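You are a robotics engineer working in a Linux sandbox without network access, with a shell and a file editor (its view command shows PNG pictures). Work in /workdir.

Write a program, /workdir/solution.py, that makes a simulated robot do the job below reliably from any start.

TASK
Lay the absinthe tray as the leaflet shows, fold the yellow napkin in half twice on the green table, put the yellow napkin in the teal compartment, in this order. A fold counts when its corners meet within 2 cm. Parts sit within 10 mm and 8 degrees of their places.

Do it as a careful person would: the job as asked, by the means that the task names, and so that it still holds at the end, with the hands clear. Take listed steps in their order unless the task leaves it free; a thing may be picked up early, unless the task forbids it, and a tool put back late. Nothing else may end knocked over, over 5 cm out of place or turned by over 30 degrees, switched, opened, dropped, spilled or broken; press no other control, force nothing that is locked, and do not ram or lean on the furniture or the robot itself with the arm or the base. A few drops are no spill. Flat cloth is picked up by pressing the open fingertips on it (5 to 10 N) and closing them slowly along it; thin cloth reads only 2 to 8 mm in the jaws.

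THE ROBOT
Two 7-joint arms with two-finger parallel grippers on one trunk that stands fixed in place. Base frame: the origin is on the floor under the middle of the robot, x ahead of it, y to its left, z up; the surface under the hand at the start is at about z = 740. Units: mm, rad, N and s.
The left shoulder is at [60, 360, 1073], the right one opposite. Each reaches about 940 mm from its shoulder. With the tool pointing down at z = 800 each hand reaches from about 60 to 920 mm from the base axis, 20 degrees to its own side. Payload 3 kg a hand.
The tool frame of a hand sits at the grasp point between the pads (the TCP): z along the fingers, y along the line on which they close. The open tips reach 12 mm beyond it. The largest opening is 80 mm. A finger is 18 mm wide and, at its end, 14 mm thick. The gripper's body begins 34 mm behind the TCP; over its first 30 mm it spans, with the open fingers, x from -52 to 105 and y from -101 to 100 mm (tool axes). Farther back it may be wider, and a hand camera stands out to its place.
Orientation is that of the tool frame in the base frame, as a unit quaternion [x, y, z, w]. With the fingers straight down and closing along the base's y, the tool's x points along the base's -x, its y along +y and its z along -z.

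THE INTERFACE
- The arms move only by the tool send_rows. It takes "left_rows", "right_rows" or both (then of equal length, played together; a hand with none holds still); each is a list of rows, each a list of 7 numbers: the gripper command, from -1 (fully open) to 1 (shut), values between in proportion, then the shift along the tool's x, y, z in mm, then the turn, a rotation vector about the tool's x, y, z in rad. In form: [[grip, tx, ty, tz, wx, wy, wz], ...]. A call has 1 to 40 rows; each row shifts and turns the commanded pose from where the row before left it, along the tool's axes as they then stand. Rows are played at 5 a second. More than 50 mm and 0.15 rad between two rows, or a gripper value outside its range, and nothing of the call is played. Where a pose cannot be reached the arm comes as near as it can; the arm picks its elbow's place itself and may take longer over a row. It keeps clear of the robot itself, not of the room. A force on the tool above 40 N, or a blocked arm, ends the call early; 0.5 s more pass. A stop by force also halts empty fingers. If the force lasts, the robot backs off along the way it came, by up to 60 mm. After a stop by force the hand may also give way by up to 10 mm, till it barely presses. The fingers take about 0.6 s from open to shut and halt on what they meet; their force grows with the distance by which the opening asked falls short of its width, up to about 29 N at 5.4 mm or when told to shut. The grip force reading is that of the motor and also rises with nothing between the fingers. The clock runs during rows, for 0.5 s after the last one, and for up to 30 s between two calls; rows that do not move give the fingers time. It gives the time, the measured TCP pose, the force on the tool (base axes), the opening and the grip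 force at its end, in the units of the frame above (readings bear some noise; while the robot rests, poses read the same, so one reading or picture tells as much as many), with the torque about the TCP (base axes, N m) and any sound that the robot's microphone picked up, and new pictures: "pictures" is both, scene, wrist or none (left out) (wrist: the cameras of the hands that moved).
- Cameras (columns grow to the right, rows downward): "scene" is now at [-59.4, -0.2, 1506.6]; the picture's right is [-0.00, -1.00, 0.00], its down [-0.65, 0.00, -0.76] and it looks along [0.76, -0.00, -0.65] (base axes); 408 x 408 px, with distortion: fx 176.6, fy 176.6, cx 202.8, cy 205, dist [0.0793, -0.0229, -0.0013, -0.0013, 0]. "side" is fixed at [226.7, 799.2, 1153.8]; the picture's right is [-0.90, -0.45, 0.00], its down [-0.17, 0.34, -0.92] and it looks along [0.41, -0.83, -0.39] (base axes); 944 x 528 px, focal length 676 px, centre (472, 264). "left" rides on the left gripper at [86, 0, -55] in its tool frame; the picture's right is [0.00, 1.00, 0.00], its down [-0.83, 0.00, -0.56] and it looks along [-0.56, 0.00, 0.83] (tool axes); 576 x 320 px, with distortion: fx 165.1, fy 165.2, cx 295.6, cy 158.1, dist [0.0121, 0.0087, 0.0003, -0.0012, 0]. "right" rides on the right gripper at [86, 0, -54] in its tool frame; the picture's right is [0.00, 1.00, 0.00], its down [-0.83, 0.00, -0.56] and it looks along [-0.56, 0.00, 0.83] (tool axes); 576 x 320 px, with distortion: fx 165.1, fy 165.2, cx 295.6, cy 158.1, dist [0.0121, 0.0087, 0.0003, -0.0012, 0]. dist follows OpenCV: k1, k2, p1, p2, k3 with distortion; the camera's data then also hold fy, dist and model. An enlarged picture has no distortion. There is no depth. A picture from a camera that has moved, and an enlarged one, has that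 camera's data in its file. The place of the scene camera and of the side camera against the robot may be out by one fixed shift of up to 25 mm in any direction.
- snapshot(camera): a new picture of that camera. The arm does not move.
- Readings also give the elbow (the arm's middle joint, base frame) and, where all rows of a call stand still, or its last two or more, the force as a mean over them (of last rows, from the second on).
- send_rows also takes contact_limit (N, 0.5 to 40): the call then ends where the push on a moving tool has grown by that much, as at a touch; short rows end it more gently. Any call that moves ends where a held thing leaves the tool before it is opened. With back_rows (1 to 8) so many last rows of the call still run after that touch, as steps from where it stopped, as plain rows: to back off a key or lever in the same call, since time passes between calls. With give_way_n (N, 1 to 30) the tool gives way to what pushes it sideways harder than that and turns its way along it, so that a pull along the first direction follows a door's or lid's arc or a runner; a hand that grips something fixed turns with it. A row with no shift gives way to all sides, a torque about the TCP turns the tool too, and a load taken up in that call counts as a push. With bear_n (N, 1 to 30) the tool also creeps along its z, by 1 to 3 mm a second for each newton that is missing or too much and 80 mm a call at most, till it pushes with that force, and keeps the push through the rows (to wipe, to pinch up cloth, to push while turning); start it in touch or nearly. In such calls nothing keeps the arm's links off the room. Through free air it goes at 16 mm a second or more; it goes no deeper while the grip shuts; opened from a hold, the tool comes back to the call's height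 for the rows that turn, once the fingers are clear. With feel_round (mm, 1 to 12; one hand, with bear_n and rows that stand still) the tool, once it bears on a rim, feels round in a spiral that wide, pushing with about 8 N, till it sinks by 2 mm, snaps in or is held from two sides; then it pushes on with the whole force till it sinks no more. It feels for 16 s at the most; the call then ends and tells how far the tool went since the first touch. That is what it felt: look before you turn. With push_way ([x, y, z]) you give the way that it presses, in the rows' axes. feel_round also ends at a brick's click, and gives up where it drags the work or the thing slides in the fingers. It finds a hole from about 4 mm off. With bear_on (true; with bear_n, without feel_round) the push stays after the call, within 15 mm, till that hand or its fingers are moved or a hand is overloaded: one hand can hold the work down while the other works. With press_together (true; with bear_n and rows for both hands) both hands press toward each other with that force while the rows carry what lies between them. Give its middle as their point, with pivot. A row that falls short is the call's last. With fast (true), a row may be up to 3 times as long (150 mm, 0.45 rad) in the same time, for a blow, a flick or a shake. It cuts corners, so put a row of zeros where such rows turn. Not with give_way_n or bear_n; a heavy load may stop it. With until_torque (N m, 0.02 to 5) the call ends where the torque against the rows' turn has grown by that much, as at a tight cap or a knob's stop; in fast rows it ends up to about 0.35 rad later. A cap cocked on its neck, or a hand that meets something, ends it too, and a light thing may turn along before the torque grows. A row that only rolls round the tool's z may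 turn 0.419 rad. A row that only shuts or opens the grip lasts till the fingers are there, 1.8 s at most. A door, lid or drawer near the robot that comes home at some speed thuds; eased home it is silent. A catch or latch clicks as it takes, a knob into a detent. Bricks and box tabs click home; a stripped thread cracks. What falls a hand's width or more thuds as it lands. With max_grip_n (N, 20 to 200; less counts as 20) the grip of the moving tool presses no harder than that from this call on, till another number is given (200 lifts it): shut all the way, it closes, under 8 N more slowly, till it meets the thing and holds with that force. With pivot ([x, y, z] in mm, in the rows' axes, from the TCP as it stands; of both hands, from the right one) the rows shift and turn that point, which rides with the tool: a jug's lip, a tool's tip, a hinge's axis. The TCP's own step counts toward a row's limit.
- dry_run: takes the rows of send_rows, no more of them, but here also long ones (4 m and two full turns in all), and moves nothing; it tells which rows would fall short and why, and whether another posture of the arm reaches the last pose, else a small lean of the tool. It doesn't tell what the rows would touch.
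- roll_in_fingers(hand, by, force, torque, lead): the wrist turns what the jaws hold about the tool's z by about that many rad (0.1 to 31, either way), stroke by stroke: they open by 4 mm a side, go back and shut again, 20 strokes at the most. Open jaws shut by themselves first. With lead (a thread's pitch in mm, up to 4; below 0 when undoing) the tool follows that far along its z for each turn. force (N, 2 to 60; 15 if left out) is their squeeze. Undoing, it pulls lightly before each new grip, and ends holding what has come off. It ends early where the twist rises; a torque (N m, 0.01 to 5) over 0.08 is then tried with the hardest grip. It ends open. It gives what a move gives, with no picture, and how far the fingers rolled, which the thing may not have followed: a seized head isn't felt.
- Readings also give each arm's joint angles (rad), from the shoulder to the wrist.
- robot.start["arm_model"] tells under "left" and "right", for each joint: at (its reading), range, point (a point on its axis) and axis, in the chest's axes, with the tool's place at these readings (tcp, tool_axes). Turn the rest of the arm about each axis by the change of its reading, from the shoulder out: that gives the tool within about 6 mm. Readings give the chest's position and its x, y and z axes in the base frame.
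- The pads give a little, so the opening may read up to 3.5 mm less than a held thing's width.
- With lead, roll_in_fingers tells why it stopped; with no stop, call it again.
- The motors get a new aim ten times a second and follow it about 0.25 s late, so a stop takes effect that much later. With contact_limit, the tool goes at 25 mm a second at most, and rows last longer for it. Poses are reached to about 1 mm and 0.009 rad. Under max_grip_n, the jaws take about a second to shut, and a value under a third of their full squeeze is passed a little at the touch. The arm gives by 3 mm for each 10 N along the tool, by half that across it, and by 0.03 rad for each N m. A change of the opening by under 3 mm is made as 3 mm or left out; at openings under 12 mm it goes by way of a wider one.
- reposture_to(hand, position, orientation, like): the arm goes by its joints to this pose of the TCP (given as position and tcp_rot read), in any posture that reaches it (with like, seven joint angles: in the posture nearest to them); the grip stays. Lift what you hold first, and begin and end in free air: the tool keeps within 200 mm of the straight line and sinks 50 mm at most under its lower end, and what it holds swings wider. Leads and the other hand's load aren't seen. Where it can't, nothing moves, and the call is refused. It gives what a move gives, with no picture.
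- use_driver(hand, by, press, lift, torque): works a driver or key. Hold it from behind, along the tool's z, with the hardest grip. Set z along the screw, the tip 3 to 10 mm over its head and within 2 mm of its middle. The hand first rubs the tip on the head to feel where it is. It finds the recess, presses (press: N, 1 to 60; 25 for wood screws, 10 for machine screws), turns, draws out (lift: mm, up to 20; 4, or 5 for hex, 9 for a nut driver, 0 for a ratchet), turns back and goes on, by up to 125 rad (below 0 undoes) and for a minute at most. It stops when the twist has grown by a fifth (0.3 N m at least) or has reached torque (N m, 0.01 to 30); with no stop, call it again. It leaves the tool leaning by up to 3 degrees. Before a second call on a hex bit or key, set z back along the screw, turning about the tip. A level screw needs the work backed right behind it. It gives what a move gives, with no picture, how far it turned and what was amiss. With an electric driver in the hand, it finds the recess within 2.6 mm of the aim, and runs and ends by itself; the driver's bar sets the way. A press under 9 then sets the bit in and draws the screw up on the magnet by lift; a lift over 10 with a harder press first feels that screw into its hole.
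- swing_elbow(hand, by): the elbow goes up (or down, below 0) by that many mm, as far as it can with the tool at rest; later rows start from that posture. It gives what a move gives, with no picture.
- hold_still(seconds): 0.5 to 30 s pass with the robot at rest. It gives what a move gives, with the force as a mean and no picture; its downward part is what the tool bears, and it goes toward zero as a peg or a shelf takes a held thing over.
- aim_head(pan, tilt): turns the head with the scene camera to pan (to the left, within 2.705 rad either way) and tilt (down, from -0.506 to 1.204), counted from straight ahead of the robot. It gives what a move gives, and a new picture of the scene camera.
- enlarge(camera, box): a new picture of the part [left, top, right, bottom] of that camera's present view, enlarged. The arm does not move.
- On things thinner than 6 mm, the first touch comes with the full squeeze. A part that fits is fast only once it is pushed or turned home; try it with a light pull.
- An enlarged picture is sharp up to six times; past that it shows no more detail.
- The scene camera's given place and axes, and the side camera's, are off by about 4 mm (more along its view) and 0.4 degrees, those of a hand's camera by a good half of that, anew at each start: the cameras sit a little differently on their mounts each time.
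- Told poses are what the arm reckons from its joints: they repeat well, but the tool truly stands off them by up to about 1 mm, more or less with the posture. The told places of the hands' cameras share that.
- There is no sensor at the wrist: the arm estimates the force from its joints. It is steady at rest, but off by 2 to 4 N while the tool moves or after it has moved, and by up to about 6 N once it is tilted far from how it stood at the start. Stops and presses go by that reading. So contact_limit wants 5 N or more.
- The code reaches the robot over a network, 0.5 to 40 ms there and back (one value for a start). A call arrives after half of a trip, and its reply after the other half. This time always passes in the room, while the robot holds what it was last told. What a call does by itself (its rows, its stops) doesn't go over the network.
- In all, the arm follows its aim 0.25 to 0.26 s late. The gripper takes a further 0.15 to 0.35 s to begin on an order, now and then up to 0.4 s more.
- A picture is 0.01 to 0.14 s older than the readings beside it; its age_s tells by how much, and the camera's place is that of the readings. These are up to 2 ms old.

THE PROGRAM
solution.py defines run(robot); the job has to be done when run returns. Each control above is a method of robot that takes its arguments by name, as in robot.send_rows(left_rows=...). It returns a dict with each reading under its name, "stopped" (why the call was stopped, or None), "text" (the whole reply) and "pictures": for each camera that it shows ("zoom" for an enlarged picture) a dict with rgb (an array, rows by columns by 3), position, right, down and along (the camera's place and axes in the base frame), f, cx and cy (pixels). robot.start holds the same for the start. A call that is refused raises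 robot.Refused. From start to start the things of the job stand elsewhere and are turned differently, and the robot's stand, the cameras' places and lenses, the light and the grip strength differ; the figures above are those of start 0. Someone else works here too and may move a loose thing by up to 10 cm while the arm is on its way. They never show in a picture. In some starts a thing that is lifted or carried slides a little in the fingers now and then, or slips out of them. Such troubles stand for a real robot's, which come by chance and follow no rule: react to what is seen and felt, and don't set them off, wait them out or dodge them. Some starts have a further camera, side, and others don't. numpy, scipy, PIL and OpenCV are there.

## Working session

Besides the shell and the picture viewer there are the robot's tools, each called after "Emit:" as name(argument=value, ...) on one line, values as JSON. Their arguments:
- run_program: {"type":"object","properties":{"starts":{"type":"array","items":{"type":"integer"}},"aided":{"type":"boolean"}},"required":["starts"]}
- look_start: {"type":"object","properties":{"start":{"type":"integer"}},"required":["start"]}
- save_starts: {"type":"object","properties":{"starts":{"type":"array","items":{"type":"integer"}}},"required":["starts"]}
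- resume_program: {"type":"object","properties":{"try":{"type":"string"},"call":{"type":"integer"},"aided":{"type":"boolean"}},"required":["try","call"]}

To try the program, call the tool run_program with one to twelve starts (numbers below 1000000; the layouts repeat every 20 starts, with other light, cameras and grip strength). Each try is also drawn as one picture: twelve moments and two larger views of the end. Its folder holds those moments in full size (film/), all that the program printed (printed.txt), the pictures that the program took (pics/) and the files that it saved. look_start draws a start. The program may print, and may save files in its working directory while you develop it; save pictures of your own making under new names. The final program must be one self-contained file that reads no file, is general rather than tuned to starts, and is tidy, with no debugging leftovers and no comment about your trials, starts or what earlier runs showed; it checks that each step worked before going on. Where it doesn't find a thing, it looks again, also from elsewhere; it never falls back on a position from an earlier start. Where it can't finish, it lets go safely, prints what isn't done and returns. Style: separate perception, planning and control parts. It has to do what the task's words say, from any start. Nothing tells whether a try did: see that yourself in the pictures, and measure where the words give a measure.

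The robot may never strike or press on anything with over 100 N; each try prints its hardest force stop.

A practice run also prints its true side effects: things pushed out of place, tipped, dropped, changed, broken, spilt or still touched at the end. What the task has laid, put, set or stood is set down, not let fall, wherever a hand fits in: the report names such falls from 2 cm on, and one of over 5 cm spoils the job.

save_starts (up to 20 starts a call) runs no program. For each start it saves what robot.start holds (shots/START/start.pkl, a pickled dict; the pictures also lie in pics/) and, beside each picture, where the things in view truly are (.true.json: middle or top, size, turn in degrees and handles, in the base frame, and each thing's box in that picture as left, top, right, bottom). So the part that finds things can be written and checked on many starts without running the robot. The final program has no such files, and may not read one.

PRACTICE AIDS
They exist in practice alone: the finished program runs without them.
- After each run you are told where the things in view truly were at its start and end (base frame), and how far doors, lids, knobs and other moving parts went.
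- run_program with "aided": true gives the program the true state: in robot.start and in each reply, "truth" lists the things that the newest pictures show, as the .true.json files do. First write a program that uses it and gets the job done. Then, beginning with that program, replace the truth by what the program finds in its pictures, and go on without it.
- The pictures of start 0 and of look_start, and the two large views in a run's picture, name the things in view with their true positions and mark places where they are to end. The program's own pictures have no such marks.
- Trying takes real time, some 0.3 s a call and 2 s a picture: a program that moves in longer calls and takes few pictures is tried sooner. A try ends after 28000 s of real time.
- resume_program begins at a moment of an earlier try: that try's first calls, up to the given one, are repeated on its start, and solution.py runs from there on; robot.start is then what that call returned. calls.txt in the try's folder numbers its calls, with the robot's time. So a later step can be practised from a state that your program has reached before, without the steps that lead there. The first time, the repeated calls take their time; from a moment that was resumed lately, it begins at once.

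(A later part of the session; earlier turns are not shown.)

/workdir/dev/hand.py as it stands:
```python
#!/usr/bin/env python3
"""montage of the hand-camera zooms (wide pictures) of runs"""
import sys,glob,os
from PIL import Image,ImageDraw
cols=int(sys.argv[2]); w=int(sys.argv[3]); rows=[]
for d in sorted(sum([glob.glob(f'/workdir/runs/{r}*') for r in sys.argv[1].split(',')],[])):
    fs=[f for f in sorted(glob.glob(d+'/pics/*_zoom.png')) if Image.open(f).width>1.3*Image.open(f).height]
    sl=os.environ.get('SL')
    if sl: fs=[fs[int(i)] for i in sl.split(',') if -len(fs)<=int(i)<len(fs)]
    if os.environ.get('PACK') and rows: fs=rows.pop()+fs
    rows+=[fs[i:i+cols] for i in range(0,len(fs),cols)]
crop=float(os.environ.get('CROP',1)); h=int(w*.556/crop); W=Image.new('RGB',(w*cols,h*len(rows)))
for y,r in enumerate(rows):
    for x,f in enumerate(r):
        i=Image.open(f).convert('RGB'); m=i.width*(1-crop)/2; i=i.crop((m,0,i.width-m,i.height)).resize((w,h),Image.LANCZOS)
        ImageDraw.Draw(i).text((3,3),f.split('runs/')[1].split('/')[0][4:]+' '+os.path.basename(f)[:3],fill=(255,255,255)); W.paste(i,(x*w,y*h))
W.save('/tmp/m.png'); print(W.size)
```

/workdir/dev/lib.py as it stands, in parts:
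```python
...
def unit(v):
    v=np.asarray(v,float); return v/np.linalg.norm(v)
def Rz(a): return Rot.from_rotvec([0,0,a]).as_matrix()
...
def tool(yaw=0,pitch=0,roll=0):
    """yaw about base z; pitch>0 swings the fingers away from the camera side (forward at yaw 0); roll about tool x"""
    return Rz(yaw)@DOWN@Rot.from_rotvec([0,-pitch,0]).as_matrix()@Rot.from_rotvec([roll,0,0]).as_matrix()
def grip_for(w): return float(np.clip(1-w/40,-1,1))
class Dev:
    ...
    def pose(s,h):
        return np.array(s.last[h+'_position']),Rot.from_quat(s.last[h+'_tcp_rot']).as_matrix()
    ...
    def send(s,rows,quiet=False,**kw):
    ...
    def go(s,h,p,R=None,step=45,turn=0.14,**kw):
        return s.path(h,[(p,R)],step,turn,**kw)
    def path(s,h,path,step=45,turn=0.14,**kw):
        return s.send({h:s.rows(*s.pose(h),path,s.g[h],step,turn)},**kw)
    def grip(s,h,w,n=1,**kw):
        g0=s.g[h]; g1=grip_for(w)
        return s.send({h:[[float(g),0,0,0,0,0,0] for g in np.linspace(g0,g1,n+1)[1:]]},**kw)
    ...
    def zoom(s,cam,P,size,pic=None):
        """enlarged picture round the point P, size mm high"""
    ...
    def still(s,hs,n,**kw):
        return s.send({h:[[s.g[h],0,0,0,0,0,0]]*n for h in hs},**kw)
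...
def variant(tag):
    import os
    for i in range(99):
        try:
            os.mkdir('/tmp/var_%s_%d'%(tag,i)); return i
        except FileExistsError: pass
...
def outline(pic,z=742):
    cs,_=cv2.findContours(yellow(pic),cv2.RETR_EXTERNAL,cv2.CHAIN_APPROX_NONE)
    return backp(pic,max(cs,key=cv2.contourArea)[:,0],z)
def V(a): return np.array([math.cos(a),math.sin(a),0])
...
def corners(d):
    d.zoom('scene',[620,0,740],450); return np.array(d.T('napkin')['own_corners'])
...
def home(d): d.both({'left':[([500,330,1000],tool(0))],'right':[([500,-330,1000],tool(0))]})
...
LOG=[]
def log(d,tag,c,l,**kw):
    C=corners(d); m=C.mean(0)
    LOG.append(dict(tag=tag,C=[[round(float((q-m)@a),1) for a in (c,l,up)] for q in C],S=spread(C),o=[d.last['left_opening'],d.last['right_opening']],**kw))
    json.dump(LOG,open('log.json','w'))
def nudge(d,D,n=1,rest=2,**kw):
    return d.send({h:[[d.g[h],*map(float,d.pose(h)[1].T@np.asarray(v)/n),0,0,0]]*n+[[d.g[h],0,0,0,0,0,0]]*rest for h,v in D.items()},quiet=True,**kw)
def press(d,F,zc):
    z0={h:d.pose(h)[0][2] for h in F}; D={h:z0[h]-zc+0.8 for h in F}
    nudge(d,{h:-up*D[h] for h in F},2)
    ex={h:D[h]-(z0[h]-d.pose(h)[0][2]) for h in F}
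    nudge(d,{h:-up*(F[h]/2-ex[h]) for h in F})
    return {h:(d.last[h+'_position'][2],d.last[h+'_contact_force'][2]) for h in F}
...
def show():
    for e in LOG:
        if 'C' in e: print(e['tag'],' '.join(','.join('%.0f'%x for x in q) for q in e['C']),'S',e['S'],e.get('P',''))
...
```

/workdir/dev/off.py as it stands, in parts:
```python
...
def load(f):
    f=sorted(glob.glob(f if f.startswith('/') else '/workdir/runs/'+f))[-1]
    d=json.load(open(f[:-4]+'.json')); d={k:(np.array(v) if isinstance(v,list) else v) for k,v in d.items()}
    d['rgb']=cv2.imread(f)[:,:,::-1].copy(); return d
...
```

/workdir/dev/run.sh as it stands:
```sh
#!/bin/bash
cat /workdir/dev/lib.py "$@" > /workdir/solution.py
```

```bash
cd /workdir; cat /tmp/tr.py; cp /tmp/tr.py dev/tr.py; python3 - <<'E'
import sys; sys.path.insert(0,'/workdir/dev')
import numpy as np, json, glob
for s in range(20):
    T={}
    for f in glob.glob(f'shots/{s}/pics/*.true.json'):
        j=json.load(open(f)); 
        for t in (j if isinstance(j,list) else j.get('things',j.get('truth',[]))): T[t['name']]=t
    g=lambda k:[t for n,t in T.items() if n.endswith(k)][0]
    c=np.array(g('compartment')['top'][:2]); tr=g('tray')
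    P=lambda k:'%s(%d,%d)'%(k[:3],*(g(k).get('centre') or g(k).get('top'))[:2]) if any(n.endswith(k) for n in T) else k+'?'
    print(s,'front %d'%(g('table')['top'][0]-350),'ty %d'%g('table')['top'][1],P('napkin'),P('tray'),'yaw %d'%tr['yaw'],'comp',c.astype(int),'dL %d dR %d'%(np.linalg.norm(c-[60,360]),np.linalg.norm(c-[60,-360])),P('saucer'),P('glass'),P('carafe'),P('spoon'),P('cube'),P('leaflet'))
E
```

```text
import json,glob,pickle
def truth(s):
    T={}
    for c in ['scene','left','right','side']:
        try: d=json.load(open(f'/workdir/shots/{s}/pics/000_{c}.true.json'))
        except: continue
        for t in d['things']: T[t['name']]=t
    return T
if __name__=='__main__':
  for s in range(20):
    T=truth(s)
    d=pickle.load(open(f'/workdir/shots/{s}/start.pkl','rb'))
    print('==',s,list(d['pictures']),d['left_position'],d['right_position'],d['chest position'],d['head pan, tilt'])
    for n,t in T.items():
        print('   ',n,t.get('centre',t.get('top')),t.get('size'),t.get('yaw'),t.get('foot_top_z',''),t.get('corners',''))
0 front 370 ty 0 nap(566,4) tra(602,-323) yaw -109 comp [ 539 -302] dL 817 dR 482 sau(556,222) gla(692,263) car(806,349) spo(488,363) cub(726,91) lea(916,16)
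1 front 320 ty 0 nap(516,4) tra(505,-369) yaw -168 comp [ 491 -305] dL 792 dR 434 sau(469,252) gla(608,263) car(699,450) spo(464,412) cub(714,240) lea(811,-128)
2 front 420 ty 50 nap(616,54) tra(623,-251) yaw 97 comp [ 689 -243] dL 871 dR 639 sau(558,295) gla(852,414) car(813,105) spo(596,458) cub(695,297) leaflet?
3 front 370 ty 0 nap(566,4) tra(638,-368) yaw 100 comp [ 703 -356] dL 962 dR 643 sau(451,242) gla(671,218) car(754,332) spo(580,422) cub(426,374) lea(897,8)
4 front 420 ty 0 nap(616,4) tra(656,-367) yaw -104 comp [ 592 -351] dL 888 dR 532 sau(481,226) gla(694,286) car(804,340) spo(551,387) cub(593,309) lea(883,65)
5 front 420 ty 0 nap(650,3) tra(605,-377) yaw -17 comp [ 586 -440] dL 957 dR 532 sau(504,263) gla(517,469) car(696,284) spo(601,375) cub(718,183) leaflet?
6 front 470 ty 100 nap(688,95) tra(735,-216) yaw 93 comp [ 801 -212] dL 936 dR 755 sau(537,326) gla(679,325) car(834,354) spo(670,492) cub(779,288) leaflet?
7 front 370 ty 100 nap(566,104) tra(583,-261) yaw -38 comp [ 543 -313] dL 828 dR 485 sau(449,334) gla(599,298) car(751,308) spo(633,493) cub(726,194) lea(954,15)
8 front 470 ty -50 nap(650,-15) tra(672,-430) yaw -85 comp [ 606 -435] dL 964 dR 551 sau(542,170) gla(613,420) car(768,220) spo(651,325) cub(566,251) leaflet?
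9 front 370 ty -50 nap(566,-46) tra(630,-337) yaw 90 comp [ 696 -337] dL 943 dR 636 sau(546,192) gla(867,294) car(709,185) spo(633,335) cub(735,13) lea(957,-159)
10 front 270 ty -100 nap(476,-106) tra(535,-536) yaw -81 comp [ 470 -546] dL 994 dR 450 sau(383,170) gla(759,249) car(564,114) spo(479,314) cub(498,101) lea(771,-124)
11 front 470 ty -50 nap(666,-46) tra(773,-477) yaw -77 comp [ 709 -491] dL 1070 dR 662 sau(600,179) gla(862,211) car(876,352) spo(656,335) cub(871,-65) leaflet?
12 front 270 ty -50 nap(466,-46) tra(486,-429) yaw 130 comp [ 536 -387] dL 885 dR 476 sau(345,202) gla(468,235) car(352,402) spo(536,337) cub(481,42) lea(779,69)
13 front 370 ty 0 nap(543,-3) tra(673,-414) yaw 65 comp [ 733 -443] dL 1047 dR 678 sau(435,242) gla(577,214) car(788,158) spo(567,368) cub(719,437) leaflet?
14 front 420 ty -100 nap(604,-77) tra(670,-493) yaw 170 comp [ 681 -428] dL 1003 dR 624 sau(512,159) gla(660,154) car(777,154) spo(608,261) cub(758,344) leaflet?
15 front 470 ty -50 nap(666,-46) tra(714,-431) yaw -134 comp [ 666 -385] dL 960 dR 606 sau(554,225) gla(689,156) car(783,160) spo(689,345) cub(807,54) lea(965,36)
16 front 270 ty 0 nap(466,4) tra(512,-321) yaw -108 comp [ 449 -300] dL 766 dR 393 sau(380,251) gla(553,250) car(667,34) spo(449,366) cub(411,94) lea(853,12)
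17 front 420 ty 100 nap(616,104) tra(659,-206) yaw 76 comp [ 723 -222] dL 882 dR 677 sau(527,340) gla(705,350) car(815,295) spo(706,505) cub(613,305) leaflet?
18 front 320 ty 0 nap(516,4) tra(584,-408) yaw -163 comp [ 565 -345] dL 867 dR 505 sau(439,247) gla(709,380) car(656,218) spo(436,395) cub(531,63) lea(884,79)
19 front 420 ty 0 nap(616,4) tra(637,-381) yaw -22 comp [ 612 -442] dL 973 dR 558 sau(526,243) gla(634,485) car(810,212) spo(543,376) cub(776,412) lea(983,-56)
```

```bash
cd /workdir; cat >> dev/lib.py <<'E'
def frame2(d):
    C=corners(d); X=C.mean(0); X[2]=741; m=np.array(d.T('napkin')['centre']); g=m-X; g[2]=0; g=unit(g)
    return X,g,Rz(math.pi/4)@g,Rz(-math.pi/4)@g
def pinch_at(d,p,close,w,F,zc,anchor=0,h='right',roll=0,pitch=0,cam=None,speed=4):
    """close: unit vector; with anchor the finger on the +close side stays"""
    a=math.atan2(close[1],close[0])-math.pi/2
    if cam is not None:
        if V(a)@cam>0: a+=math.pi
    a=(a+2.0)%(2*math.pi)-2.0
    if a>2.4: a-=math.pi
    R=Rot.from_rotvec(np.cross(close,up)*roll).as_matrix()@tool(a,pitch); d.g[h]=grip_for(w)
    d.path(h,[(p+up*100,R),(p+up*26,R)],step=25); nudge(d,{h:-up*5}); P=press(d,{h:F},zc); d.zoom(h,p,130)
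    k=int(w/speed); sh=R.T@close*(w/2/k)*anchor
    for i in range(2):
        g0=d.g[h]
        r=d.send({h:[[float(x),*map(float,sh),0,0,0] for x in np.linspace(d.g[h],1,k+1)[1:]]+[[1,0,0,0,0,0,0]]*3},quiet=True)
        if not r['stopped']: break
        k=3; sh=sh*0
    d.zoom(h,p,130); nudge(d,{h:up*F/2},rest=0); return P[h],d.last[h+'_opening']
def air3(d,u,L,h='right',endz=3,drag=25):
    n=np.cross(up,u); z=d.pose(h)[0]*[1,1,0]+up*755; e=z
    d.path(h,[(z+up*30-u*3,None),(z+up*(L*.75)-u*L*.35,None),(z+up*(L+40)-u*L*.7,None)],step=15,quiet=True); d.still((h,),3); log(d,'hang2',u,n)
    d.path(h,[(e+up*(L+10)-u*(L+drag),None),(e+up*(L*.85)-u*(L*.8),None),(e+up*L*.55-u*L*.55,None),(e+up*endz,None)],step=15,quiet=True)
    log(d,'down',u,n); d.grip(h,50,3); d.go(h,e+up*70); home(d); log(d,'air',u,n); d.zoom('scene',np.array(d.T('napkin')['centre']),230)
E
cat > dev/e27.py <<'E'
def run(robot):
    d=Dev(robot); v=variant('e27'); X,g,c,l=frame2(d); n=np.cross(up,g)
    if v==0: P=pinch_at(d,X+g*70,n,80,25,754); u,L=-g,130
    if v==1: P=pinch_at(d,X+c*35+l*50,l,70,25,754); u,L=-g,150
    if v==2: P=pinch_at(d,X+c*125+l*75,-c,60,4,754,anchor=1); u,L=c,130
    if v==3: P=pinch_at(d,X+g*48,n,80,15,753.5); u,L=-g,155
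    log(d,'clamp',u,np.cross(up,u),P=P); air3(d,u,L); show()
E
dev/run.sh dev/e27.py
```

```text
(no output)
```

Emit:
resume_program(try="032_start64", call=39, aided=true)

```text
start 64: the program ran to its end; ended at 115 s after 22 calls; force stops 0; side effects: none; picture: runs/036_start64/film.png
truly, at the start (base frame, mm): walnut serving tray middle [656.0, -367.0, 751.0], turned -104.0 degrees; corked water carafe middle [804.0, 340.0, 794.0], turned -155.0 degrees; green-rimmed saucer middle [481.0, 226.0, 749.0], turned 16.0 degrees; absinthe glass middle [694.0, 286.0, 803.0], turned -21.0 degrees; slotted spoon middle [551.0, 387.0, 760.0], turned 178.0 degrees; sugar cube middle [593.0, 308.0, 748.0], turned 170.0 degrees; yellow napkin middle [616.0, 4.0, 740.0], its own corners [[453.0, 154.0, 741.0], [466.0, -148.0, 741.0], [770.0, -141.0, 741.0], [756.0, 162.0, 741.0]], 100% lying open; green table top [770.0, 0.0, 740.0], turned -90.0 degrees; teal compartment top [591.0, -351.0, 746.0], turned -104.0 degrees; spoon rest middle [570.0, 386.0, 749.0], turned -92.0 degrees; leaflet middle [883.0, 65.0, 873.0], turned -88.0 degrees
truly, at the end (base frame, mm): walnut serving tray middle [656.0, -367.0, 751.0], turned -104.0 degrees; corked water carafe middle [804.0, 340.0, 794.0], turned -155.0 degrees; green-rimmed saucer middle [481.0, 226.0, 749.0], turned 16.0 degrees; absinthe glass middle [694.0, 286.0, 803.0], turned -21.0 degrees; slotted spoon middle [551.0, 387.0, 760.0], turned 178.0 degrees; sugar cube middle [593.0, 308.0, 748.0], turned 170.0 degrees; yellow napkin middle [614.0, 41.0, 751.0], its own corners [[528.0, 23.0, 741.0], [530.0, 2.0, 745.0], [521.0, 18.0, 746.0], [525.0, 33.0, 741.0]], 24% lying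 open; green table top [770.0, 0.0, 740.0], turned -90.0 degrees; teal compartment top [591.0, -351.0, 746.0], turned -104.0 degrees; spoon rest middle [570.0, 386.0, 749.0], turned -92.0 degrees
clamp 5,-0,-7 -6,-14,10 1,15,3 1,0,-6 S 30.8 ((755.1, 20.3), 3.4)
hang2 -8,16,-32 0,-13,24 8,8,19 -0,-11,-10 S 63.7 
down -3,-0,-7 -3,-9,6 6,15,6 -1,-6,-5 S 26.2 
air -3,-4,-2 -0,18,2 5,-0,3 -2,-14,-2 S 31.7
```

Emit:
resume_program(try="032_start64", call=39, aided=true)

```text
start 64: the program ran to its end; ended at 120 s after 22 calls; force stops 0; side effects: none; picture: runs/037_start64/film.png
truly, at the start (base frame, mm): walnut serving tray middle [656.0, -367.0, 751.0], turned -104.0 degrees; corked water carafe middle [804.0, 340.0, 794.0], turned -155.0 degrees; green-rimmed saucer middle [481.0, 226.0, 749.0], turned 16.0 degrees; absinthe glass middle [694.0, 286.0, 803.0], turned -21.0 degrees; slotted spoon middle [551.0, 387.0, 760.0], turned 178.0 degrees; sugar cube middle [593.0, 308.0, 748.0], turned 170.0 degrees; yellow napkin middle [616.0, 4.0, 740.0], its own corners [[453.0, 154.0, 741.0], [466.0, -148.0, 741.0], [770.0, -141.0, 741.0], [756.0, 162.0, 741.0]], 100% lying open; green table top [770.0, 0.0, 740.0], turned -90.0 degrees; teal compartment top [591.0, -351.0, 746.0], turned -104.0 degrees; spoon rest middle [570.0, 386.0, 749.0], turned -92.0 degrees; leaflet middle [883.0, 65.0, 873.0], turned -88.0 degrees
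truly, at the end (base frame, mm): walnut serving tray middle [656.0, -367.0, 751.0], turned -104.0 degrees; corked water carafe middle [804.0, 340.0, 794.0], turned -155.0 degrees; green-rimmed saucer middle [481.0, 226.0, 749.0], turned 16.0 degrees; absinthe glass middle [694.0, 286.0, 803.0], turned -21.0 degrees; slotted spoon middle [551.0, 387.0, 760.0], turned 178.0 degrees; sugar cube middle [593.0, 308.0, 748.0], turned 170.0 degrees; yellow napkin middle [649.0, 54.0, 757.0], its own corners [[677.0, 106.0, 741.0], [530.0, -3.0, 742.0], [541.0, -8.0, 745.0], [680.0, 70.0, 741.0]], 24% lying open; green table top [770.0, 0.0, 740.0], turned -90.0 degrees; teal compartment top [591.0, -351.0, 746.0], turned -104.0 degrees; spoon rest middle [570.0, 386.0, 749.0], turned -92.0 degrees
clamp 7,-14,-1 -2,9,3 -5,10,-1 -0,-5,-0 S 25.6 ((755.3, 22.4), 2.7)
hang2 -15,-55,-88 17,47,88 13,50,86 -15,-42,-85 S 205.7 
down -78,-50,-0 78,32,1 74,34,-0 -73,-16,-0 S 175.9 
air -82,-48,-1 85,26,-0 75,34,3 -78,-12,-1 S 183.0
```

Emit:
resume_program(try="032_start64", call=39, aided=true)

```text
start 64: the program ran to its end; ended at 119 s after 22 calls; force stops 0; side effects: none; picture: runs/038_start64/film.png
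truly, at the start (base frame, mm): walnut serving tray middle [656.0, -367.0, 751.0], turned -104.0 degrees; corked water carafe middle [804.0, 340.0, 794.0], turned -155.0 degrees; green-rimmed saucer middle [481.0, 226.0, 749.0], turned 16.0 degrees; absinthe glass middle [694.0, 286.0, 803.0], turned -21.0 degrees; slotted spoon middle [551.0, 387.0, 760.0], turned 178.0 degrees; sugar cube middle [593.0, 308.0, 748.0], turned 170.0 degrees; yellow napkin middle [616.0, 4.0, 740.0], its own corners [[453.0, 154.0, 741.0], [466.0, -148.0, 741.0], [770.0, -141.0, 741.0], [756.0, 162.0, 741.0]], 100% lying open; green table top [770.0, 0.0, 740.0], turned -90.0 degrees; teal compartment top [591.0, -351.0, 746.0], turned -104.0 degrees; spoon rest middle [570.0, 386.0, 749.0], turned -92.0 degrees; leaflet middle [883.0, 65.0, 873.0], turned -88.0 degrees
truly, at the end (base frame, mm): walnut serving tray middle [656.0, -367.0, 751.0], turned -104.0 degrees; corked water carafe middle [804.0, 340.0, 794.0], turned -155.0 degrees; green-rimmed saucer middle [481.0, 226.0, 749.0], turned 16.0 degrees; absinthe glass middle [694.0, 286.0, 803.0], turned -21.0 degrees; slotted spoon middle [551.0, 387.0, 760.0], turned 178.0 degrees; sugar cube middle [593.0, 308.0, 748.0], turned 170.0 degrees; yellow napkin middle [605.0, -13.0, 754.0], its own corners [[502.0, -21.0, 741.0], [515.0, -23.0, 742.0], [559.0, -41.0, 741.0], [571.0, -49.0, 740.0]], 26% lying open; green table top [770.0, 0.0, 740.0], turned -90.0 degrees; teal compartment top [591.0, -351.0, 746.0], turned -104.0 degrees; spoon rest middle [570.0, 386.0, 749.0], turned -92.0 degrees
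clamp 4,6,-1 0,2,2 -6,-3,0 2,-5,-1 S 13.2 ((754.3, 2.0), 12.2)
hang2 6,29,8 -5,11,29 -1,-13,-19 -0,-26,-19 S 61.7 
down -8,38,-0 2,23,2 4,-23,-0 3,-37,-1 S 75.7 
air -8,36,0 -3,24,1 6,-23,0 5,-37,-1 S 74.5
```

Emit:
resume_program(try="032_start64", call=39, aided=true)

```text
start 64: the program ran to its end; ended at 121 s after 22 calls; force stops 0; side effects: none; picture: runs/039_start64/film.png
truly, at the start (base frame, mm): walnut serving tray middle [656.0, -367.0, 751.0], turned -104.0 degrees; corked water carafe middle [804.0, 340.0, 794.0], turned -155.0 degrees; green-rimmed saucer middle [481.0, 226.0, 749.0], turned 16.0 degrees; absinthe glass middle [694.0, 286.0, 803.0], turned -21.0 degrees; slotted spoon middle [551.0, 387.0, 760.0], turned 178.0 degrees; sugar cube middle [593.0, 308.0, 748.0], turned 170.0 degrees; yellow napkin middle [616.0, 4.0, 740.0], its own corners [[453.0, 154.0, 741.0], [466.0, -148.0, 741.0], [770.0, -141.0, 741.0], [756.0, 162.0, 741.0]], 100% lying open; green table top [770.0, 0.0, 740.0], turned -90.0 degrees; teal compartment top [591.0, -351.0, 746.0], turned -104.0 degrees; spoon rest middle [570.0, 386.0, 749.0], turned -92.0 degrees; leaflet middle [883.0, 65.0, 873.0], turned -88.0 degrees
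truly, at the end (base frame, mm): walnut serving tray middle [656.0, -367.0, 751.0], turned -104.0 degrees; corked water carafe middle [804.0, 340.0, 794.0], turned -155.0 degrees; green-rimmed saucer middle [481.0, 226.0, 749.0], turned 16.0 degrees; absinthe glass middle [694.0, 286.0, 803.0], turned -21.0 degrees; slotted spoon middle [551.0, 387.0, 760.0], turned 178.0 degrees; sugar cube middle [593.0, 308.0, 748.0], turned 170.0 degrees; yellow napkin middle [610.0, 40.0, 752.0], its own corners [[519.0, 26.0, 747.0], [519.0, 17.0, 762.0], [517.0, 16.0, 761.0], [523.0, 16.0, 741.0]], 23% lying open; green table top [770.0, 0.0, 740.0], turned -90.0 degrees; teal compartment top [591.0, -351.0, 746.0], turned -104.0 degrees; spoon rest middle [570.0, 386.0, 749.0], turned -92.0 degrees
clamp 9,2,-10 -12,0,18 -3,-13,7 6,11,-16 S 40.1 ((754.9, 12.2), 4.9)
hang2 9,2,-10 -12,0,18 -3,-13,8 6,11,-15 S 39.2 
down 9,1,-10 -12,2,18 -4,-14,7 7,11,-16 S 39.8 
air -1,-7,-6 1,2,9 3,2,8 -3,3,-12 S 21.4
```

```bash
cd /workdir; SL=-8,-7,-5,-1 ASP=0.7 python3 dev/mont.py 036,037,038,039 4 360
```

```text
(1440, 1004)
```

View /tmp/m.png

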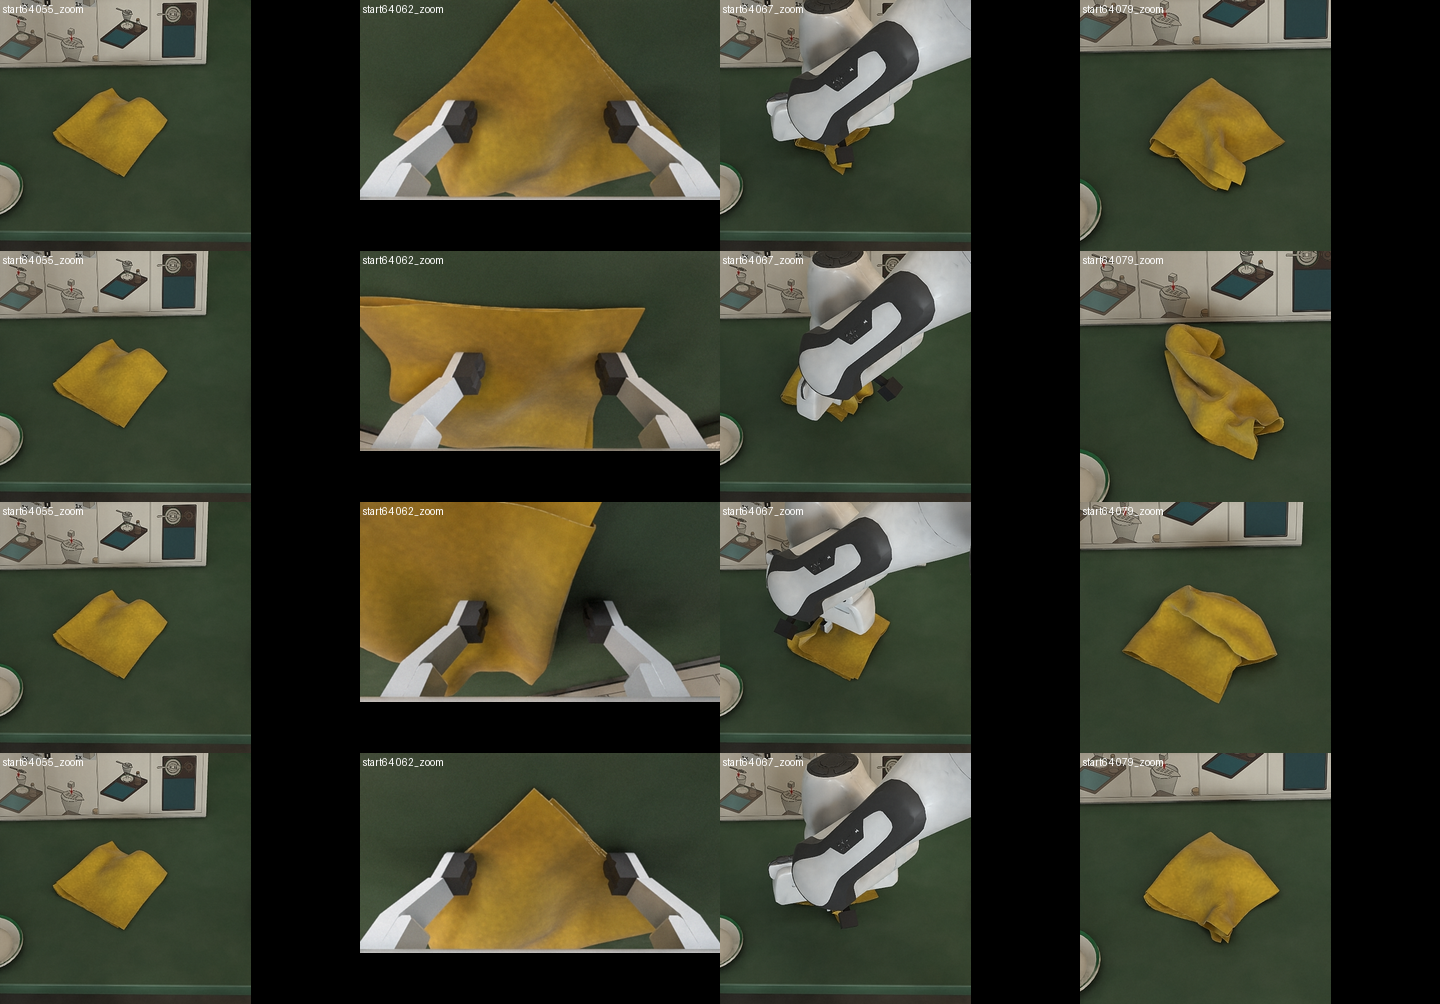

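```bash
cd /workdir; cat >> dev/lib.py <<'E'
def air4(d,u,L,h='right',F=8,drag=25,w=80,shift=0,zc=754,tag=''):
    n=np.cross(up,u); z=d.pose(h)[0]*[1,1,0]+up*755; e=z+u*shift
    d.path(h,[(z+up*30-u*3,None),(z+up*(L*.75)-u*L*.35,None),(z+up*(L+40)-u*L*.7,None)],step=15,quiet=True); d.still((h,),3); log(d,'hang'+tag,u,n)
    d.path(h,[(e+up*(L+10)-u*(L+drag),None),(e+up*(L*.85)-u*(L*.8),None),(e+up*L*.55-u*L*.55,None),(e+up*12,None)],step=15,quiet=True)
    nudge(d,{h:-up*5}); P=press(d,{h:F},zc); d.zoom(h,e,130)
    for i in range(2):
        r=d.grip(h,w,int(w/5) if i==0 else 2,quiet=True)
        if not r['stopped']: break
    d.still((h,),2); d.zoom(h,e,130)
    d.go(h,e+up*70); d.zoom(h,e-u*20,150); log(d,'air'+tag,u,n,P=P[h])
E
cat > dev/e28.py <<'E'
def run(robot):
    d=Dev(robot)
    for k,(dist,F) in enumerate([(48,12),(48,12),(56,15)]):
        X,g,c,l=frame2(d); n=np.cross(up,g)
        P=pinch_at(d,X+g*dist,n,80,F+3,753.5,cam=-g); u,L=-g,205-dist
        log(d,'clamp',u,np.cross(up,u),P=P); air4(d,u,L,F=10,shift=-10)
    show()
E
dev/run.sh dev/e28.py
```

```text
(no output)
```

Emit:
resume_program(try="032_start64", call=39, aided=true)

```text
start 64: the program crashed; ended at 108 s after 18 calls; force stops 0; side effects: wj linen is still touched; picture: runs/040_start64/film.png
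truly, at the start (base frame, mm): walnut serving tray middle [656.0, -367.0, 751.0], turned -104.0 degrees; corked water carafe middle [804.0, 340.0, 794.0], turned -155.0 degrees; green-rimmed saucer middle [481.0, 226.0, 749.0], turned 16.0 degrees; absinthe glass middle [694.0, 286.0, 803.0], turned -21.0 degrees; slotted spoon middle [551.0, 387.0, 760.0], turned 178.0 degrees; sugar cube middle [593.0, 308.0, 748.0], turned 170.0 degrees; yellow napkin middle [616.0, 4.0, 740.0], its own corners [[453.0, 154.0, 741.0], [466.0, -148.0, 741.0], [770.0, -141.0, 741.0], [756.0, 162.0, 741.0]], 100% lying open; green table top [770.0, 0.0, 740.0], turned -90.0 degrees; teal compartment top [591.0, -351.0, 746.0], turned -104.0 degrees; spoon rest middle [570.0, 386.0, 749.0], turned -92.0 degrees; leaflet middle [883.0, 65.0, 873.0], turned -88.0 degrees
truly, at the end (base frame, mm): walnut serving tray middle [656.0, -367.0, 751.0], turned -104.0 degrees; corked water carafe middle [804.0, 340.0, 794.0], turned -155.0 degrees; green-rimmed saucer middle [481.0, 226.0, 749.0], turned 16.0 degrees; absinthe glass middle [694.0, 286.0, 803.0], turned -21.0 degrees; slotted spoon middle [551.0, 387.0, 760.0], turned 178.0 degrees; sugar cube middle [593.0, 308.0, 748.0], turned 170.0 degrees; yellow napkin middle [788.0, 73.0, 896.0], its own corners [[701.0, 53.0, 898.0], [724.0, 49.0, 940.0], [710.0, 71.0, 932.0], [707.0, 44.0, 913.0]], 15% lying open; green table top [770.0, 0.0, 740.0], turned -90.0 degrees; teal compartment top [591.0, -351.0, 746.0], turned -104.0 degrees; leaflet middle [883.0, 65.0, 873.0], turned -88.0 degrees; spoon rest middle [570.0, 386.0, 749.0], turned -92.0 degrees
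Traceback (most recent call last):
  File "solution.py", line 486, in run
    log(d,'clamp',u,np.cross(up,u),P=P); air4(d,u,L,F=10,shift=-10)
                                         ~~~~^^^^^^^^^^^^^^^^^^^^^^
  File "solution.py", line 475, in air4
    nudge(d,{h:-up*5}); P=press(d,{h:F},zc); d.zoom(h,e,130)
                          ~~~~~^^^^^^^^^^^^
  File "solution.py", line 279, in press
    nudge(d,{h:-up*D[h] for h in F},2)
    ~~~~~^^^^^^^^^^^^^^^^^^^^^^^^^^^^^
  File "solution.py", line 276, in nudge
    return d.send({h:[[d.g[h],*map(float,d.pose(h)[1].T@np.asarray(v)/n),0,0,0]]*n+[[d.g[h],0,0,0,0,0,0]]*rest for h,v in D.items()},quiet=True,**kw)
           ~~~~~~^^^^^^^^^^^^^^^^^^^^^^^^^^^^^^^^^^^^^^^^^^^^^^^^^^^^^^^^^^^^^^^^^^^^^^^^^^^^^^^^^^^^^^^^^^^^^^^^^^^^^^^^^^^^^^^^^^^^^^^^^^^^^^^^^^^^
  File "solution.py", line 47, in send
    r=s.note(s.r.send_rows(**{h+'_rows':v[i:i+40] for h,v in rows.items()},**kw))
             ~~~~~~~~~~~~~^^^^^^^^^^^^^^^^^^^^^^^^^^^^^^^^^^^^^^^^^^^^^^^^^^^^^^
Refused: row 1 steps farther than a row can; nothing moved
```

```bash
cd /workdir; CROP=0.7 dev/hand.py 040 5 330
```

```text
(1650, 262)
```

View /tmp/m.png

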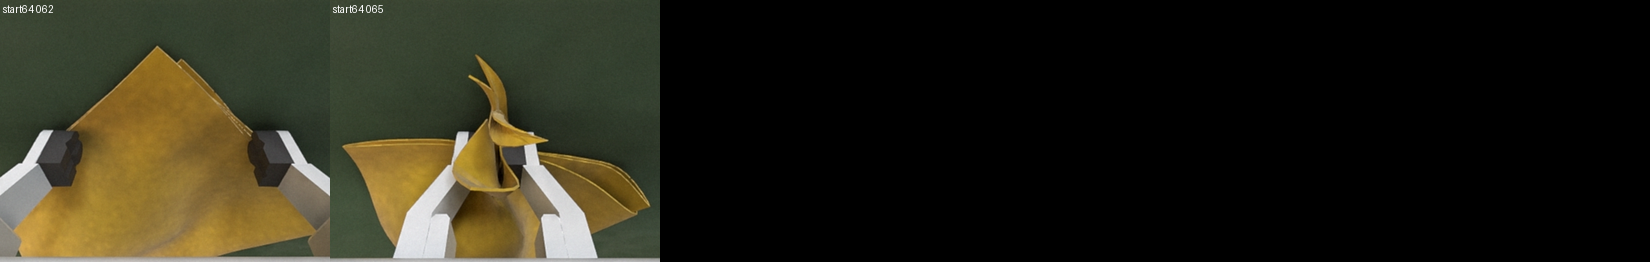

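```bash
cd /workdir; sed -i 's/shift=-10/shift=[50,10,0][k]/' dev/e28.py; dev/run.sh dev/e28.py
```

```text
(no output)
```

Emit:
resume_program(try="032_start64", call=39, aided=true)

```text
start 64: the program ran to its end; ended at 218 s after 76 calls; force stops 0; side effects: none; picture: runs/041_start64/film.png
truly, at the start (base frame, mm): walnut serving tray middle [656.0, -367.0, 751.0], turned -104.0 degrees; corked water carafe middle [804.0, 340.0, 794.0], turned -155.0 degrees; green-rimmed saucer middle [481.0, 226.0, 749.0], turned 16.0 degrees; absinthe glass middle [694.0, 286.0, 803.0], turned -21.0 degrees; slotted spoon middle [551.0, 387.0, 760.0], turned 178.0 degrees; sugar cube middle [593.0, 308.0, 748.0], turned 170.0 degrees; yellow napkin middle [616.0, 4.0, 740.0], its own corners [[453.0, 154.0, 741.0], [466.0, -148.0, 741.0], [770.0, -141.0, 741.0], [756.0, 162.0, 741.0]], 100% lying open; green table top [770.0, 0.0, 740.0], turned -90.0 degrees; teal compartment top [591.0, -351.0, 746.0], turned -104.0 degrees; spoon rest middle [570.0, 386.0, 749.0], turned -92.0 degrees; leaflet middle [883.0, 65.0, 873.0], turned -88.0 degrees
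truly, at the end (base frame, mm): walnut serving tray middle [656.0, -367.0, 751.0], turned -104.0 degrees; corked water carafe middle [804.0, 340.0, 794.0], turned -155.0 degrees; green-rimmed saucer middle [481.0, 226.0, 749.0], turned 16.0 degrees; absinthe glass middle [694.0, 286.0, 803.0], turned -21.0 degrees; slotted spoon middle [551.0, 387.0, 760.0], turned 178.0 degrees; sugar cube middle [593.0, 308.0, 748.0], turned 170.0 degrees; yellow napkin middle [562.0, 29.0, 753.0], its own corners [[484.0, -14.0, 741.0], [475.0, -24.0, 748.0], [484.0, -30.0, 754.0], [507.0, -28.0, 747.0]], 19% lying open; green table top [770.0, 0.0, 740.0], turned -90.0 degrees; teal compartment top [591.0, -351.0, 746.0], turned -104.0 degrees; spoon rest middle [570.0, 386.0, 749.0], turned -92.0 degrees; leaflet middle [883.0, 65.0, 873.0], turned -88.0 degrees
SHORT right [1. 1. 5.] []
SHORT right [1. 1. 5.] []
SHORT right [-0.  1.  6.] []
clamp 4,-8,-17 -10,-1,20 7,-6,5 -1,15,-9 S 40.5 ((754.9, 12.2), 4.9)
hang 4,-8,-16 -10,-1,20 6,-6,5 -0,15,-9 S 39.6 
air 1,-1,-17 2,-6,13 4,-4,6 -8,11,-2 S 30.3 (756.4, 7.2)
clamp 4,-10,-1 3,7,4 2,7,2 -10,-4,-6 S 19.4 ((754.5, 15.0), 5.3)
hang 3,-10,-1 4,7,4 3,7,2 -10,-3,-6 S 19.9 
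air 3,-19,-2 7,10,0 2,8,2 -12,1,-2 S 28.7 (755.0, 6.9)
clamp 1,-1,-16 4,-13,7 8,2,10 -14,13,-2 S 33.0 ((755.0, 16.9), 4.9)
hang 1,-1,-15 4,-13,7 8,2,11 -14,12,-2 S 31.8 
air -2,-10,-6 11,-6,0 6,3,6 -15,13,-0 S 32.3 (755.5, 8.8)
```

```bash
cd /workdir; CROP=0.7 dev/hand.py 041 5 330
```

```text
(1650, 786)
```

View /tmp/m.png

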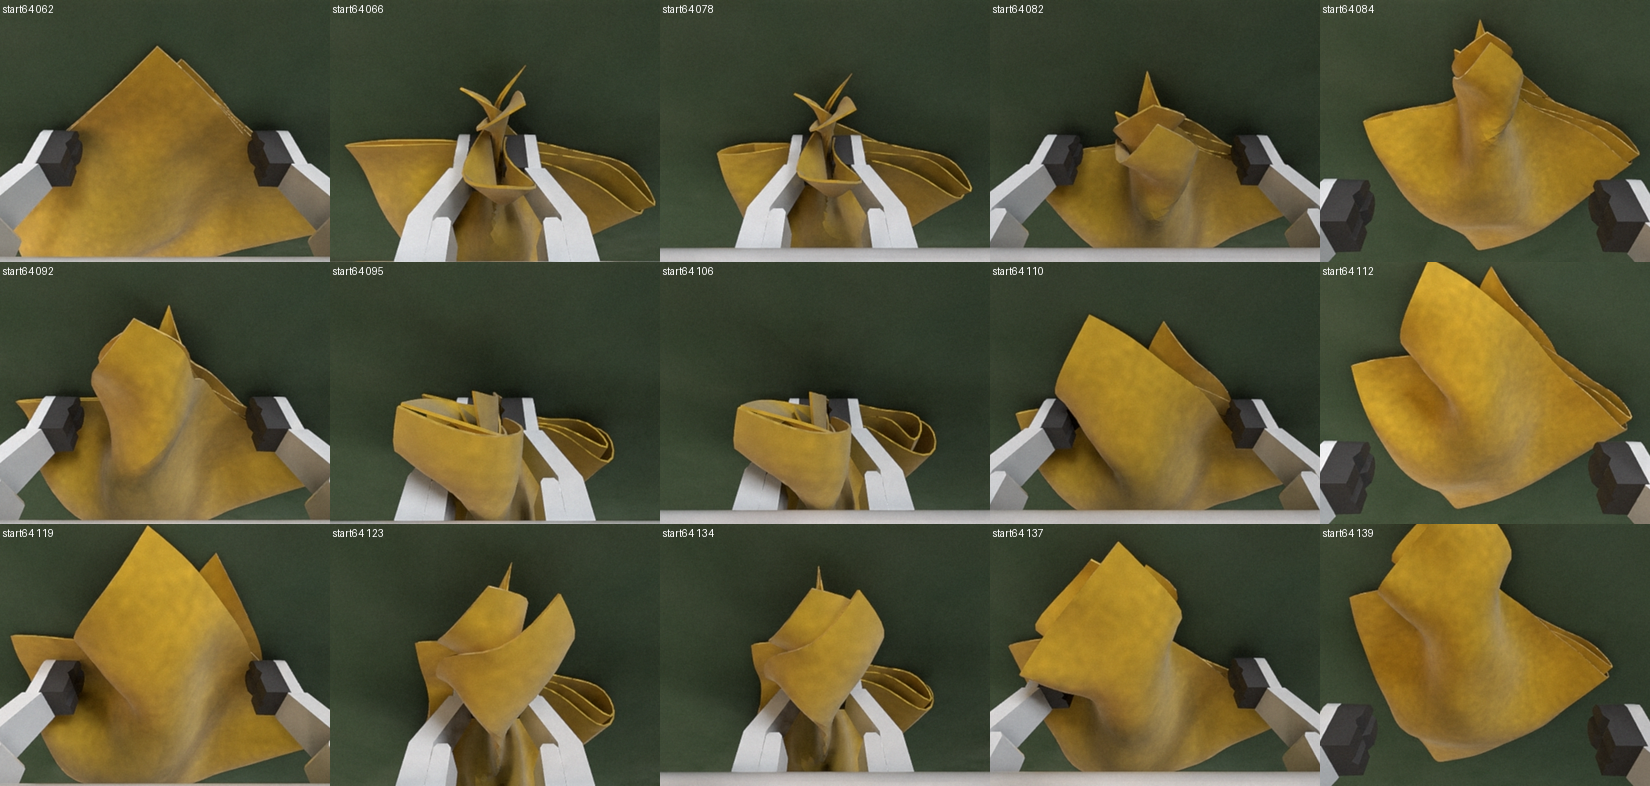

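```bash
cd /workdir; sed -n 34,44p runs/032_start4/calls.txt | tr '\n' ';'; cat >> dev/lib.py <<'E'
def closed_tip(d,h='right'):
    C=corners(d); t=C.mean(0); m=np.array(d.T('napkin')['centre']); g=m-t; g[2]=0; g=unit(g); R=tool(math.atan2(g[1],g[0]))
    d.g[h]=-1; k=t+g*205; k[2]=741
    d.go(h,k+up*130-g*40,R); O=outline(d.zoom(h,k-g*70,330),746)-t; n=np.cross(up,g); s=O@g; q=O@n
    mid=[(q[abs(s-a)<3].max()+q[abs(s-a)<3].min())/2 for a in (130,145,160)]; wid=[np.ptp(q[abs(s-a)<3]) for a in (130,145,160)]
    tip=t+g*(145+np.mean(wid)/2)+n*np.mean(mid); tip[2]=741; g=tip-t; g[2]=0
    LOG.append(dict(tag='tip',P=(np.round(mid).tolist(),np.round(wid).tolist(),round(s.max()))))
    return tip,unit(g)
def air5(d,u,L,h='right',drag=20,shift=0,tag='',lift=200,pitch=0):
    n=np.cross(up,u); p,R=d.pose(h); z=p*[1,1,0]+up*755; e=z+u*shift
    Q=Rot.from_rotvec(n*pitch).as_matrix()@R
    d.path(h,[(z+up*25-u*2,Q),(z+up*(L*.75)-u*L*.3,None),(z+up*lift-u*L*.5,None)],step=15,quiet=True); d.still((h,),3); log(d,'hang'+tag,u,n)
    LOG[-1]['P']=np.round((np.array(d.T('napkin')['own_corners']).mean(0)-d.pose(h)[0])@np.array([u,n,up]).T).tolist()
    d.zoom('scene',d.pose(h)[0]-up*60,300)
    d.path(h,[(e+up*(L+10)-u*(L*.5+drag),None),(e+up*(L*.75)-u*(L*.35),None),(e+up*25-u*4,None),(e+up*3,R)],step=15,quiet=True)
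    d.grip(h,60,3); d.go(h,e+up*70); home(d); log(d,'air'+tag,u,n); d.zoom('scene',np.array(d.T('napkin')['centre']),230)
E
cat > dev/e29.py <<'E'
def run(robot):
    d=Dev(robot); v=variant('e29'); dist,F=[(45,10),(62,18),(80,22)][v%3]
    tip,g=closed_tip(d); n=np.cross(up,g); log(d,'start',g,n)
    P=pinch_at(d,tip-g*dist,n,80,F,754,cam=-g)
    log(d,'clamp',g,n,P=P); air5(d,g,205-dist); show()
E
dev/run.sh dev/e29.py
```

```text
34 72.6 s enlarge;35 77.1 s send_rows;36 77.1 s enlarge;37 78.6 s send_rows;38 79.5 s send_rows;39 83.7 s send_rows;40 83.7 s enlarge;41 83.7 s enlarge;42 83.7 s enlarge;43 86.4 s send_rows;44 86.4 s enlarge;
```

Emit:
resume_program(try="032_start4", call=39, aided=true)

```text
start 4: the program ran to its end; ended at 132 s after 26 calls; force stops 1, the hardest at 40 N; side effects: none; picture: runs/042_start4/film.png
truly, at the start (base frame, mm): walnut serving tray middle [656.0, -367.0, 751.0], turned -104.0 degrees; corked water carafe middle [804.0, 340.0, 794.0], turned -155.0 degrees; green-rimmed saucer middle [481.0, 226.0, 749.0], turned 16.0 degrees; absinthe glass middle [694.0, 286.0, 803.0], turned -21.0 degrees; slotted spoon middle [551.0, 387.0, 760.0], turned 178.0 degrees; sugar cube middle [593.0, 309.0, 748.0], turned 170.0 degrees; yellow napkin middle [616.0, 4.0, 740.0], its own corners [[453.0, 154.0, 741.0], [466.0, -148.0, 741.0], [770.0, -140.0, 741.0], [756.0, 162.0, 741.0]], 100% lying open; green table top [770.0, 0.0, 740.0], turned -90.0 degrees; teal compartment top [592.0, -351.0, 746.0], turned -104.0 degrees; spoon rest middle [570.0, 386.0, 749.0], turned -92.0 degrees; leaflet middle [883.0, 65.0, 873.0], turned -88.0 degrees
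truly, at the end (base frame, mm): walnut serving tray middle [656.0, -367.0, 751.0], turned -104.0 degrees; corked water carafe middle [804.0, 340.0, 794.0], turned -155.0 degrees; green-rimmed saucer middle [481.0, 226.0, 749.0], turned 16.0 degrees; absinthe glass middle [694.0, 286.0, 803.0], turned -21.0 degrees; slotted spoon middle [551.0, 387.0, 760.0], turned 178.0 degrees; sugar cube middle [593.0, 309.0, 748.0], turned 170.0 degrees; yellow napkin middle [626.0, 27.0, 749.0], its own corners [[538.0, 30.0, 741.0], [531.0, 8.0, 754.0], [532.0, 6.0, 751.0], [538.0, 4.0, 748.0]], 25% lying open; green table top [770.0, 0.0, 740.0], turned -90.0 degrees; teal compartment top [592.0, -351.0, 746.0], turned -104.0 degrees; spoon rest middle [570.0, 386.0, 749.0], turned -92.0 degrees
start 2,13,-0 -4,-4,1 0,-4,-0 2,-5,-0 S 18.5 
clamp -5,17,-0 0,-7,1 1,-4,-0 4,-6,-0 S 25.0 ((751.8, 5.7), 3.1)
hang 3,9,-18 -4,-2,10 -3,-4,6 5,-3,4 S 31.0 [-69.0, -9.0, -114.0]
air 5,18,-8 -4,-4,6 -3,-6,2 3,-8,-0 S 26.9
```

Emit:
resume_program(try="032_start4", call=39, aided=true)

```text
start 4: the program ran to its end; ended at 113 s after 25 calls; force stops 0; side effects: none; picture: runs/043_start4/film.png
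truly, at the start (base frame, mm): walnut serving tray middle [656.0, -367.0, 751.0], turned -104.0 degrees; corked water carafe middle [804.0, 340.0, 794.0], turned -155.0 degrees; green-rimmed saucer middle [481.0, 226.0, 749.0], turned 16.0 degrees; absinthe glass middle [694.0, 286.0, 803.0], turned -21.0 degrees; slotted spoon middle [551.0, 387.0, 760.0], turned 178.0 degrees; sugar cube middle [593.0, 309.0, 748.0], turned 170.0 degrees; yellow napkin middle [616.0, 4.0, 740.0], its own corners [[453.0, 154.0, 741.0], [466.0, -148.0, 741.0], [770.0, -140.0, 741.0], [756.0, 162.0, 741.0]], 100% lying open; green table top [770.0, 0.0, 740.0], turned -90.0 degrees; teal compartment top [592.0, -351.0, 746.0], turned -104.0 degrees; spoon rest middle [570.0, 386.0, 749.0], turned -92.0 degrees; leaflet middle [883.0, 65.0, 873.0], turned -88.0 degrees
truly, at the end (base frame, mm): walnut serving tray middle [656.0, -367.0, 751.0], turned -104.0 degrees; corked water carafe middle [804.0, 340.0, 794.0], turned -155.0 degrees; green-rimmed saucer middle [481.0, 226.0, 749.0], turned 16.0 degrees; absinthe glass middle [694.0, 286.0, 803.0], turned -21.0 degrees; slotted spoon middle [551.0, 387.0, 760.0], turned 178.0 degrees; sugar cube middle [593.0, 309.0, 748.0], turned 170.0 degrees; yellow napkin middle [615.0, 29.0, 752.0], its own corners [[541.0, 41.0, 741.0], [523.0, 14.0, 745.0], [520.0, 7.0, 741.0], [519.0, 10.0, 741.0]], 24% lying open; green table top [770.0, 0.0, 740.0], turned -90.0 degrees; teal compartment top [592.0, -351.0, 746.0], turned -104.0 degrees; spoon rest middle [570.0, 386.0, 749.0], turned -92.0 degrees
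start 2,13,-0 -4,-4,1 0,-4,-0 2,-5,-0 S 18.5 
clamp -12,21,-0 8,-6,2 3,-10,-0 0,-5,-0 S 33.6 ((753.8, 14.7), 4.0)
hang 7,12,-21 -5,-5,14 -2,-7,7 0,-0,-1 S 40.9 [-71.0, -7.0, -101.0]
air 17,22,-1 -3,-4,3 -7,-10,-1 -7,-8,-1 S 40.0
```

Emit:
resume_program(try="032_start4", call=39, aided=true)

```text
start 4: the program ran to its end; ended at 113 s after 26 calls; force stops 0; side effects: none; picture: runs/044_start4/film.png
truly, at the start (base frame, mm): walnut serving tray middle [656.0, -367.0, 751.0], turned -104.0 degrees; corked water carafe middle [804.0, 340.0, 794.0], turned -155.0 degrees; green-rimmed saucer middle [481.0, 226.0, 749.0], turned 16.0 degrees; absinthe glass middle [694.0, 286.0, 803.0], turned -21.0 degrees; slotted spoon middle [551.0, 387.0, 760.0], turned 178.0 degrees; sugar cube middle [593.0, 309.0, 748.0], turned 170.0 degrees; yellow napkin middle [616.0, 4.0, 740.0], its own corners [[453.0, 154.0, 741.0], [466.0, -148.0, 741.0], [770.0, -140.0, 741.0], [756.0, 162.0, 741.0]], 100% lying open; green table top [770.0, 0.0, 740.0], turned -90.0 degrees; teal compartment top [592.0, -351.0, 746.0], turned -104.0 degrees; spoon rest middle [570.0, 386.0, 749.0], turned -92.0 degrees; leaflet middle [883.0, 65.0, 873.0], turned -88.0 degrees
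truly, at the end (base frame, mm): walnut serving tray middle [656.0, -367.0, 751.0], turned -104.0 degrees; corked water carafe middle [804.0, 340.0, 794.0], turned -155.0 degrees; green-rimmed saucer middle [481.0, 226.0, 749.0], turned 16.0 degrees; absinthe glass middle [694.0, 286.0, 803.0], turned -21.0 degrees; slotted spoon middle [551.0, 387.0, 760.0], turned 178.0 degrees; sugar cube middle [593.0, 309.0, 748.0], turned 170.0 degrees; yellow napkin middle [631.0, 18.0, 752.0], its own corners [[606.0, 4.0, 742.0], [522.0, 34.0, 741.0], [520.0, 7.0, 741.0], [612.0, -13.0, 741.0]], 23% lying open; green table top [770.0, 0.0, 740.0], turned -90.0 degrees; teal compartment top [592.0, -351.0, 746.0], turned -104.0 degrees; spoon rest middle [570.0, 386.0, 749.0], turned -92.0 degrees
start 2,13,-0 -4,-4,1 0,-4,-0 2,-5,-0 S 18.5 
clamp -3,14,-1 5,-2,1 -1,-6,0 -1,-6,-1 S 20.4 ((754.0, 19.8), 2.3)
hang 43,15,-46 -50,-4,53 -50,-9,53 57,-3,-59 S 154.8 [-32.0, -17.0, -154.0]
air 41,-7,1 -41,29,-0 -45,2,-0 45,-24,-0 S 101.5
```

```bash
cd /workdir; SL=-8,-7,-6,-3,-1 ASP=0.7 python3 dev/mont.py 042,043,044 5 360
```

```text
(1800, 753)
```

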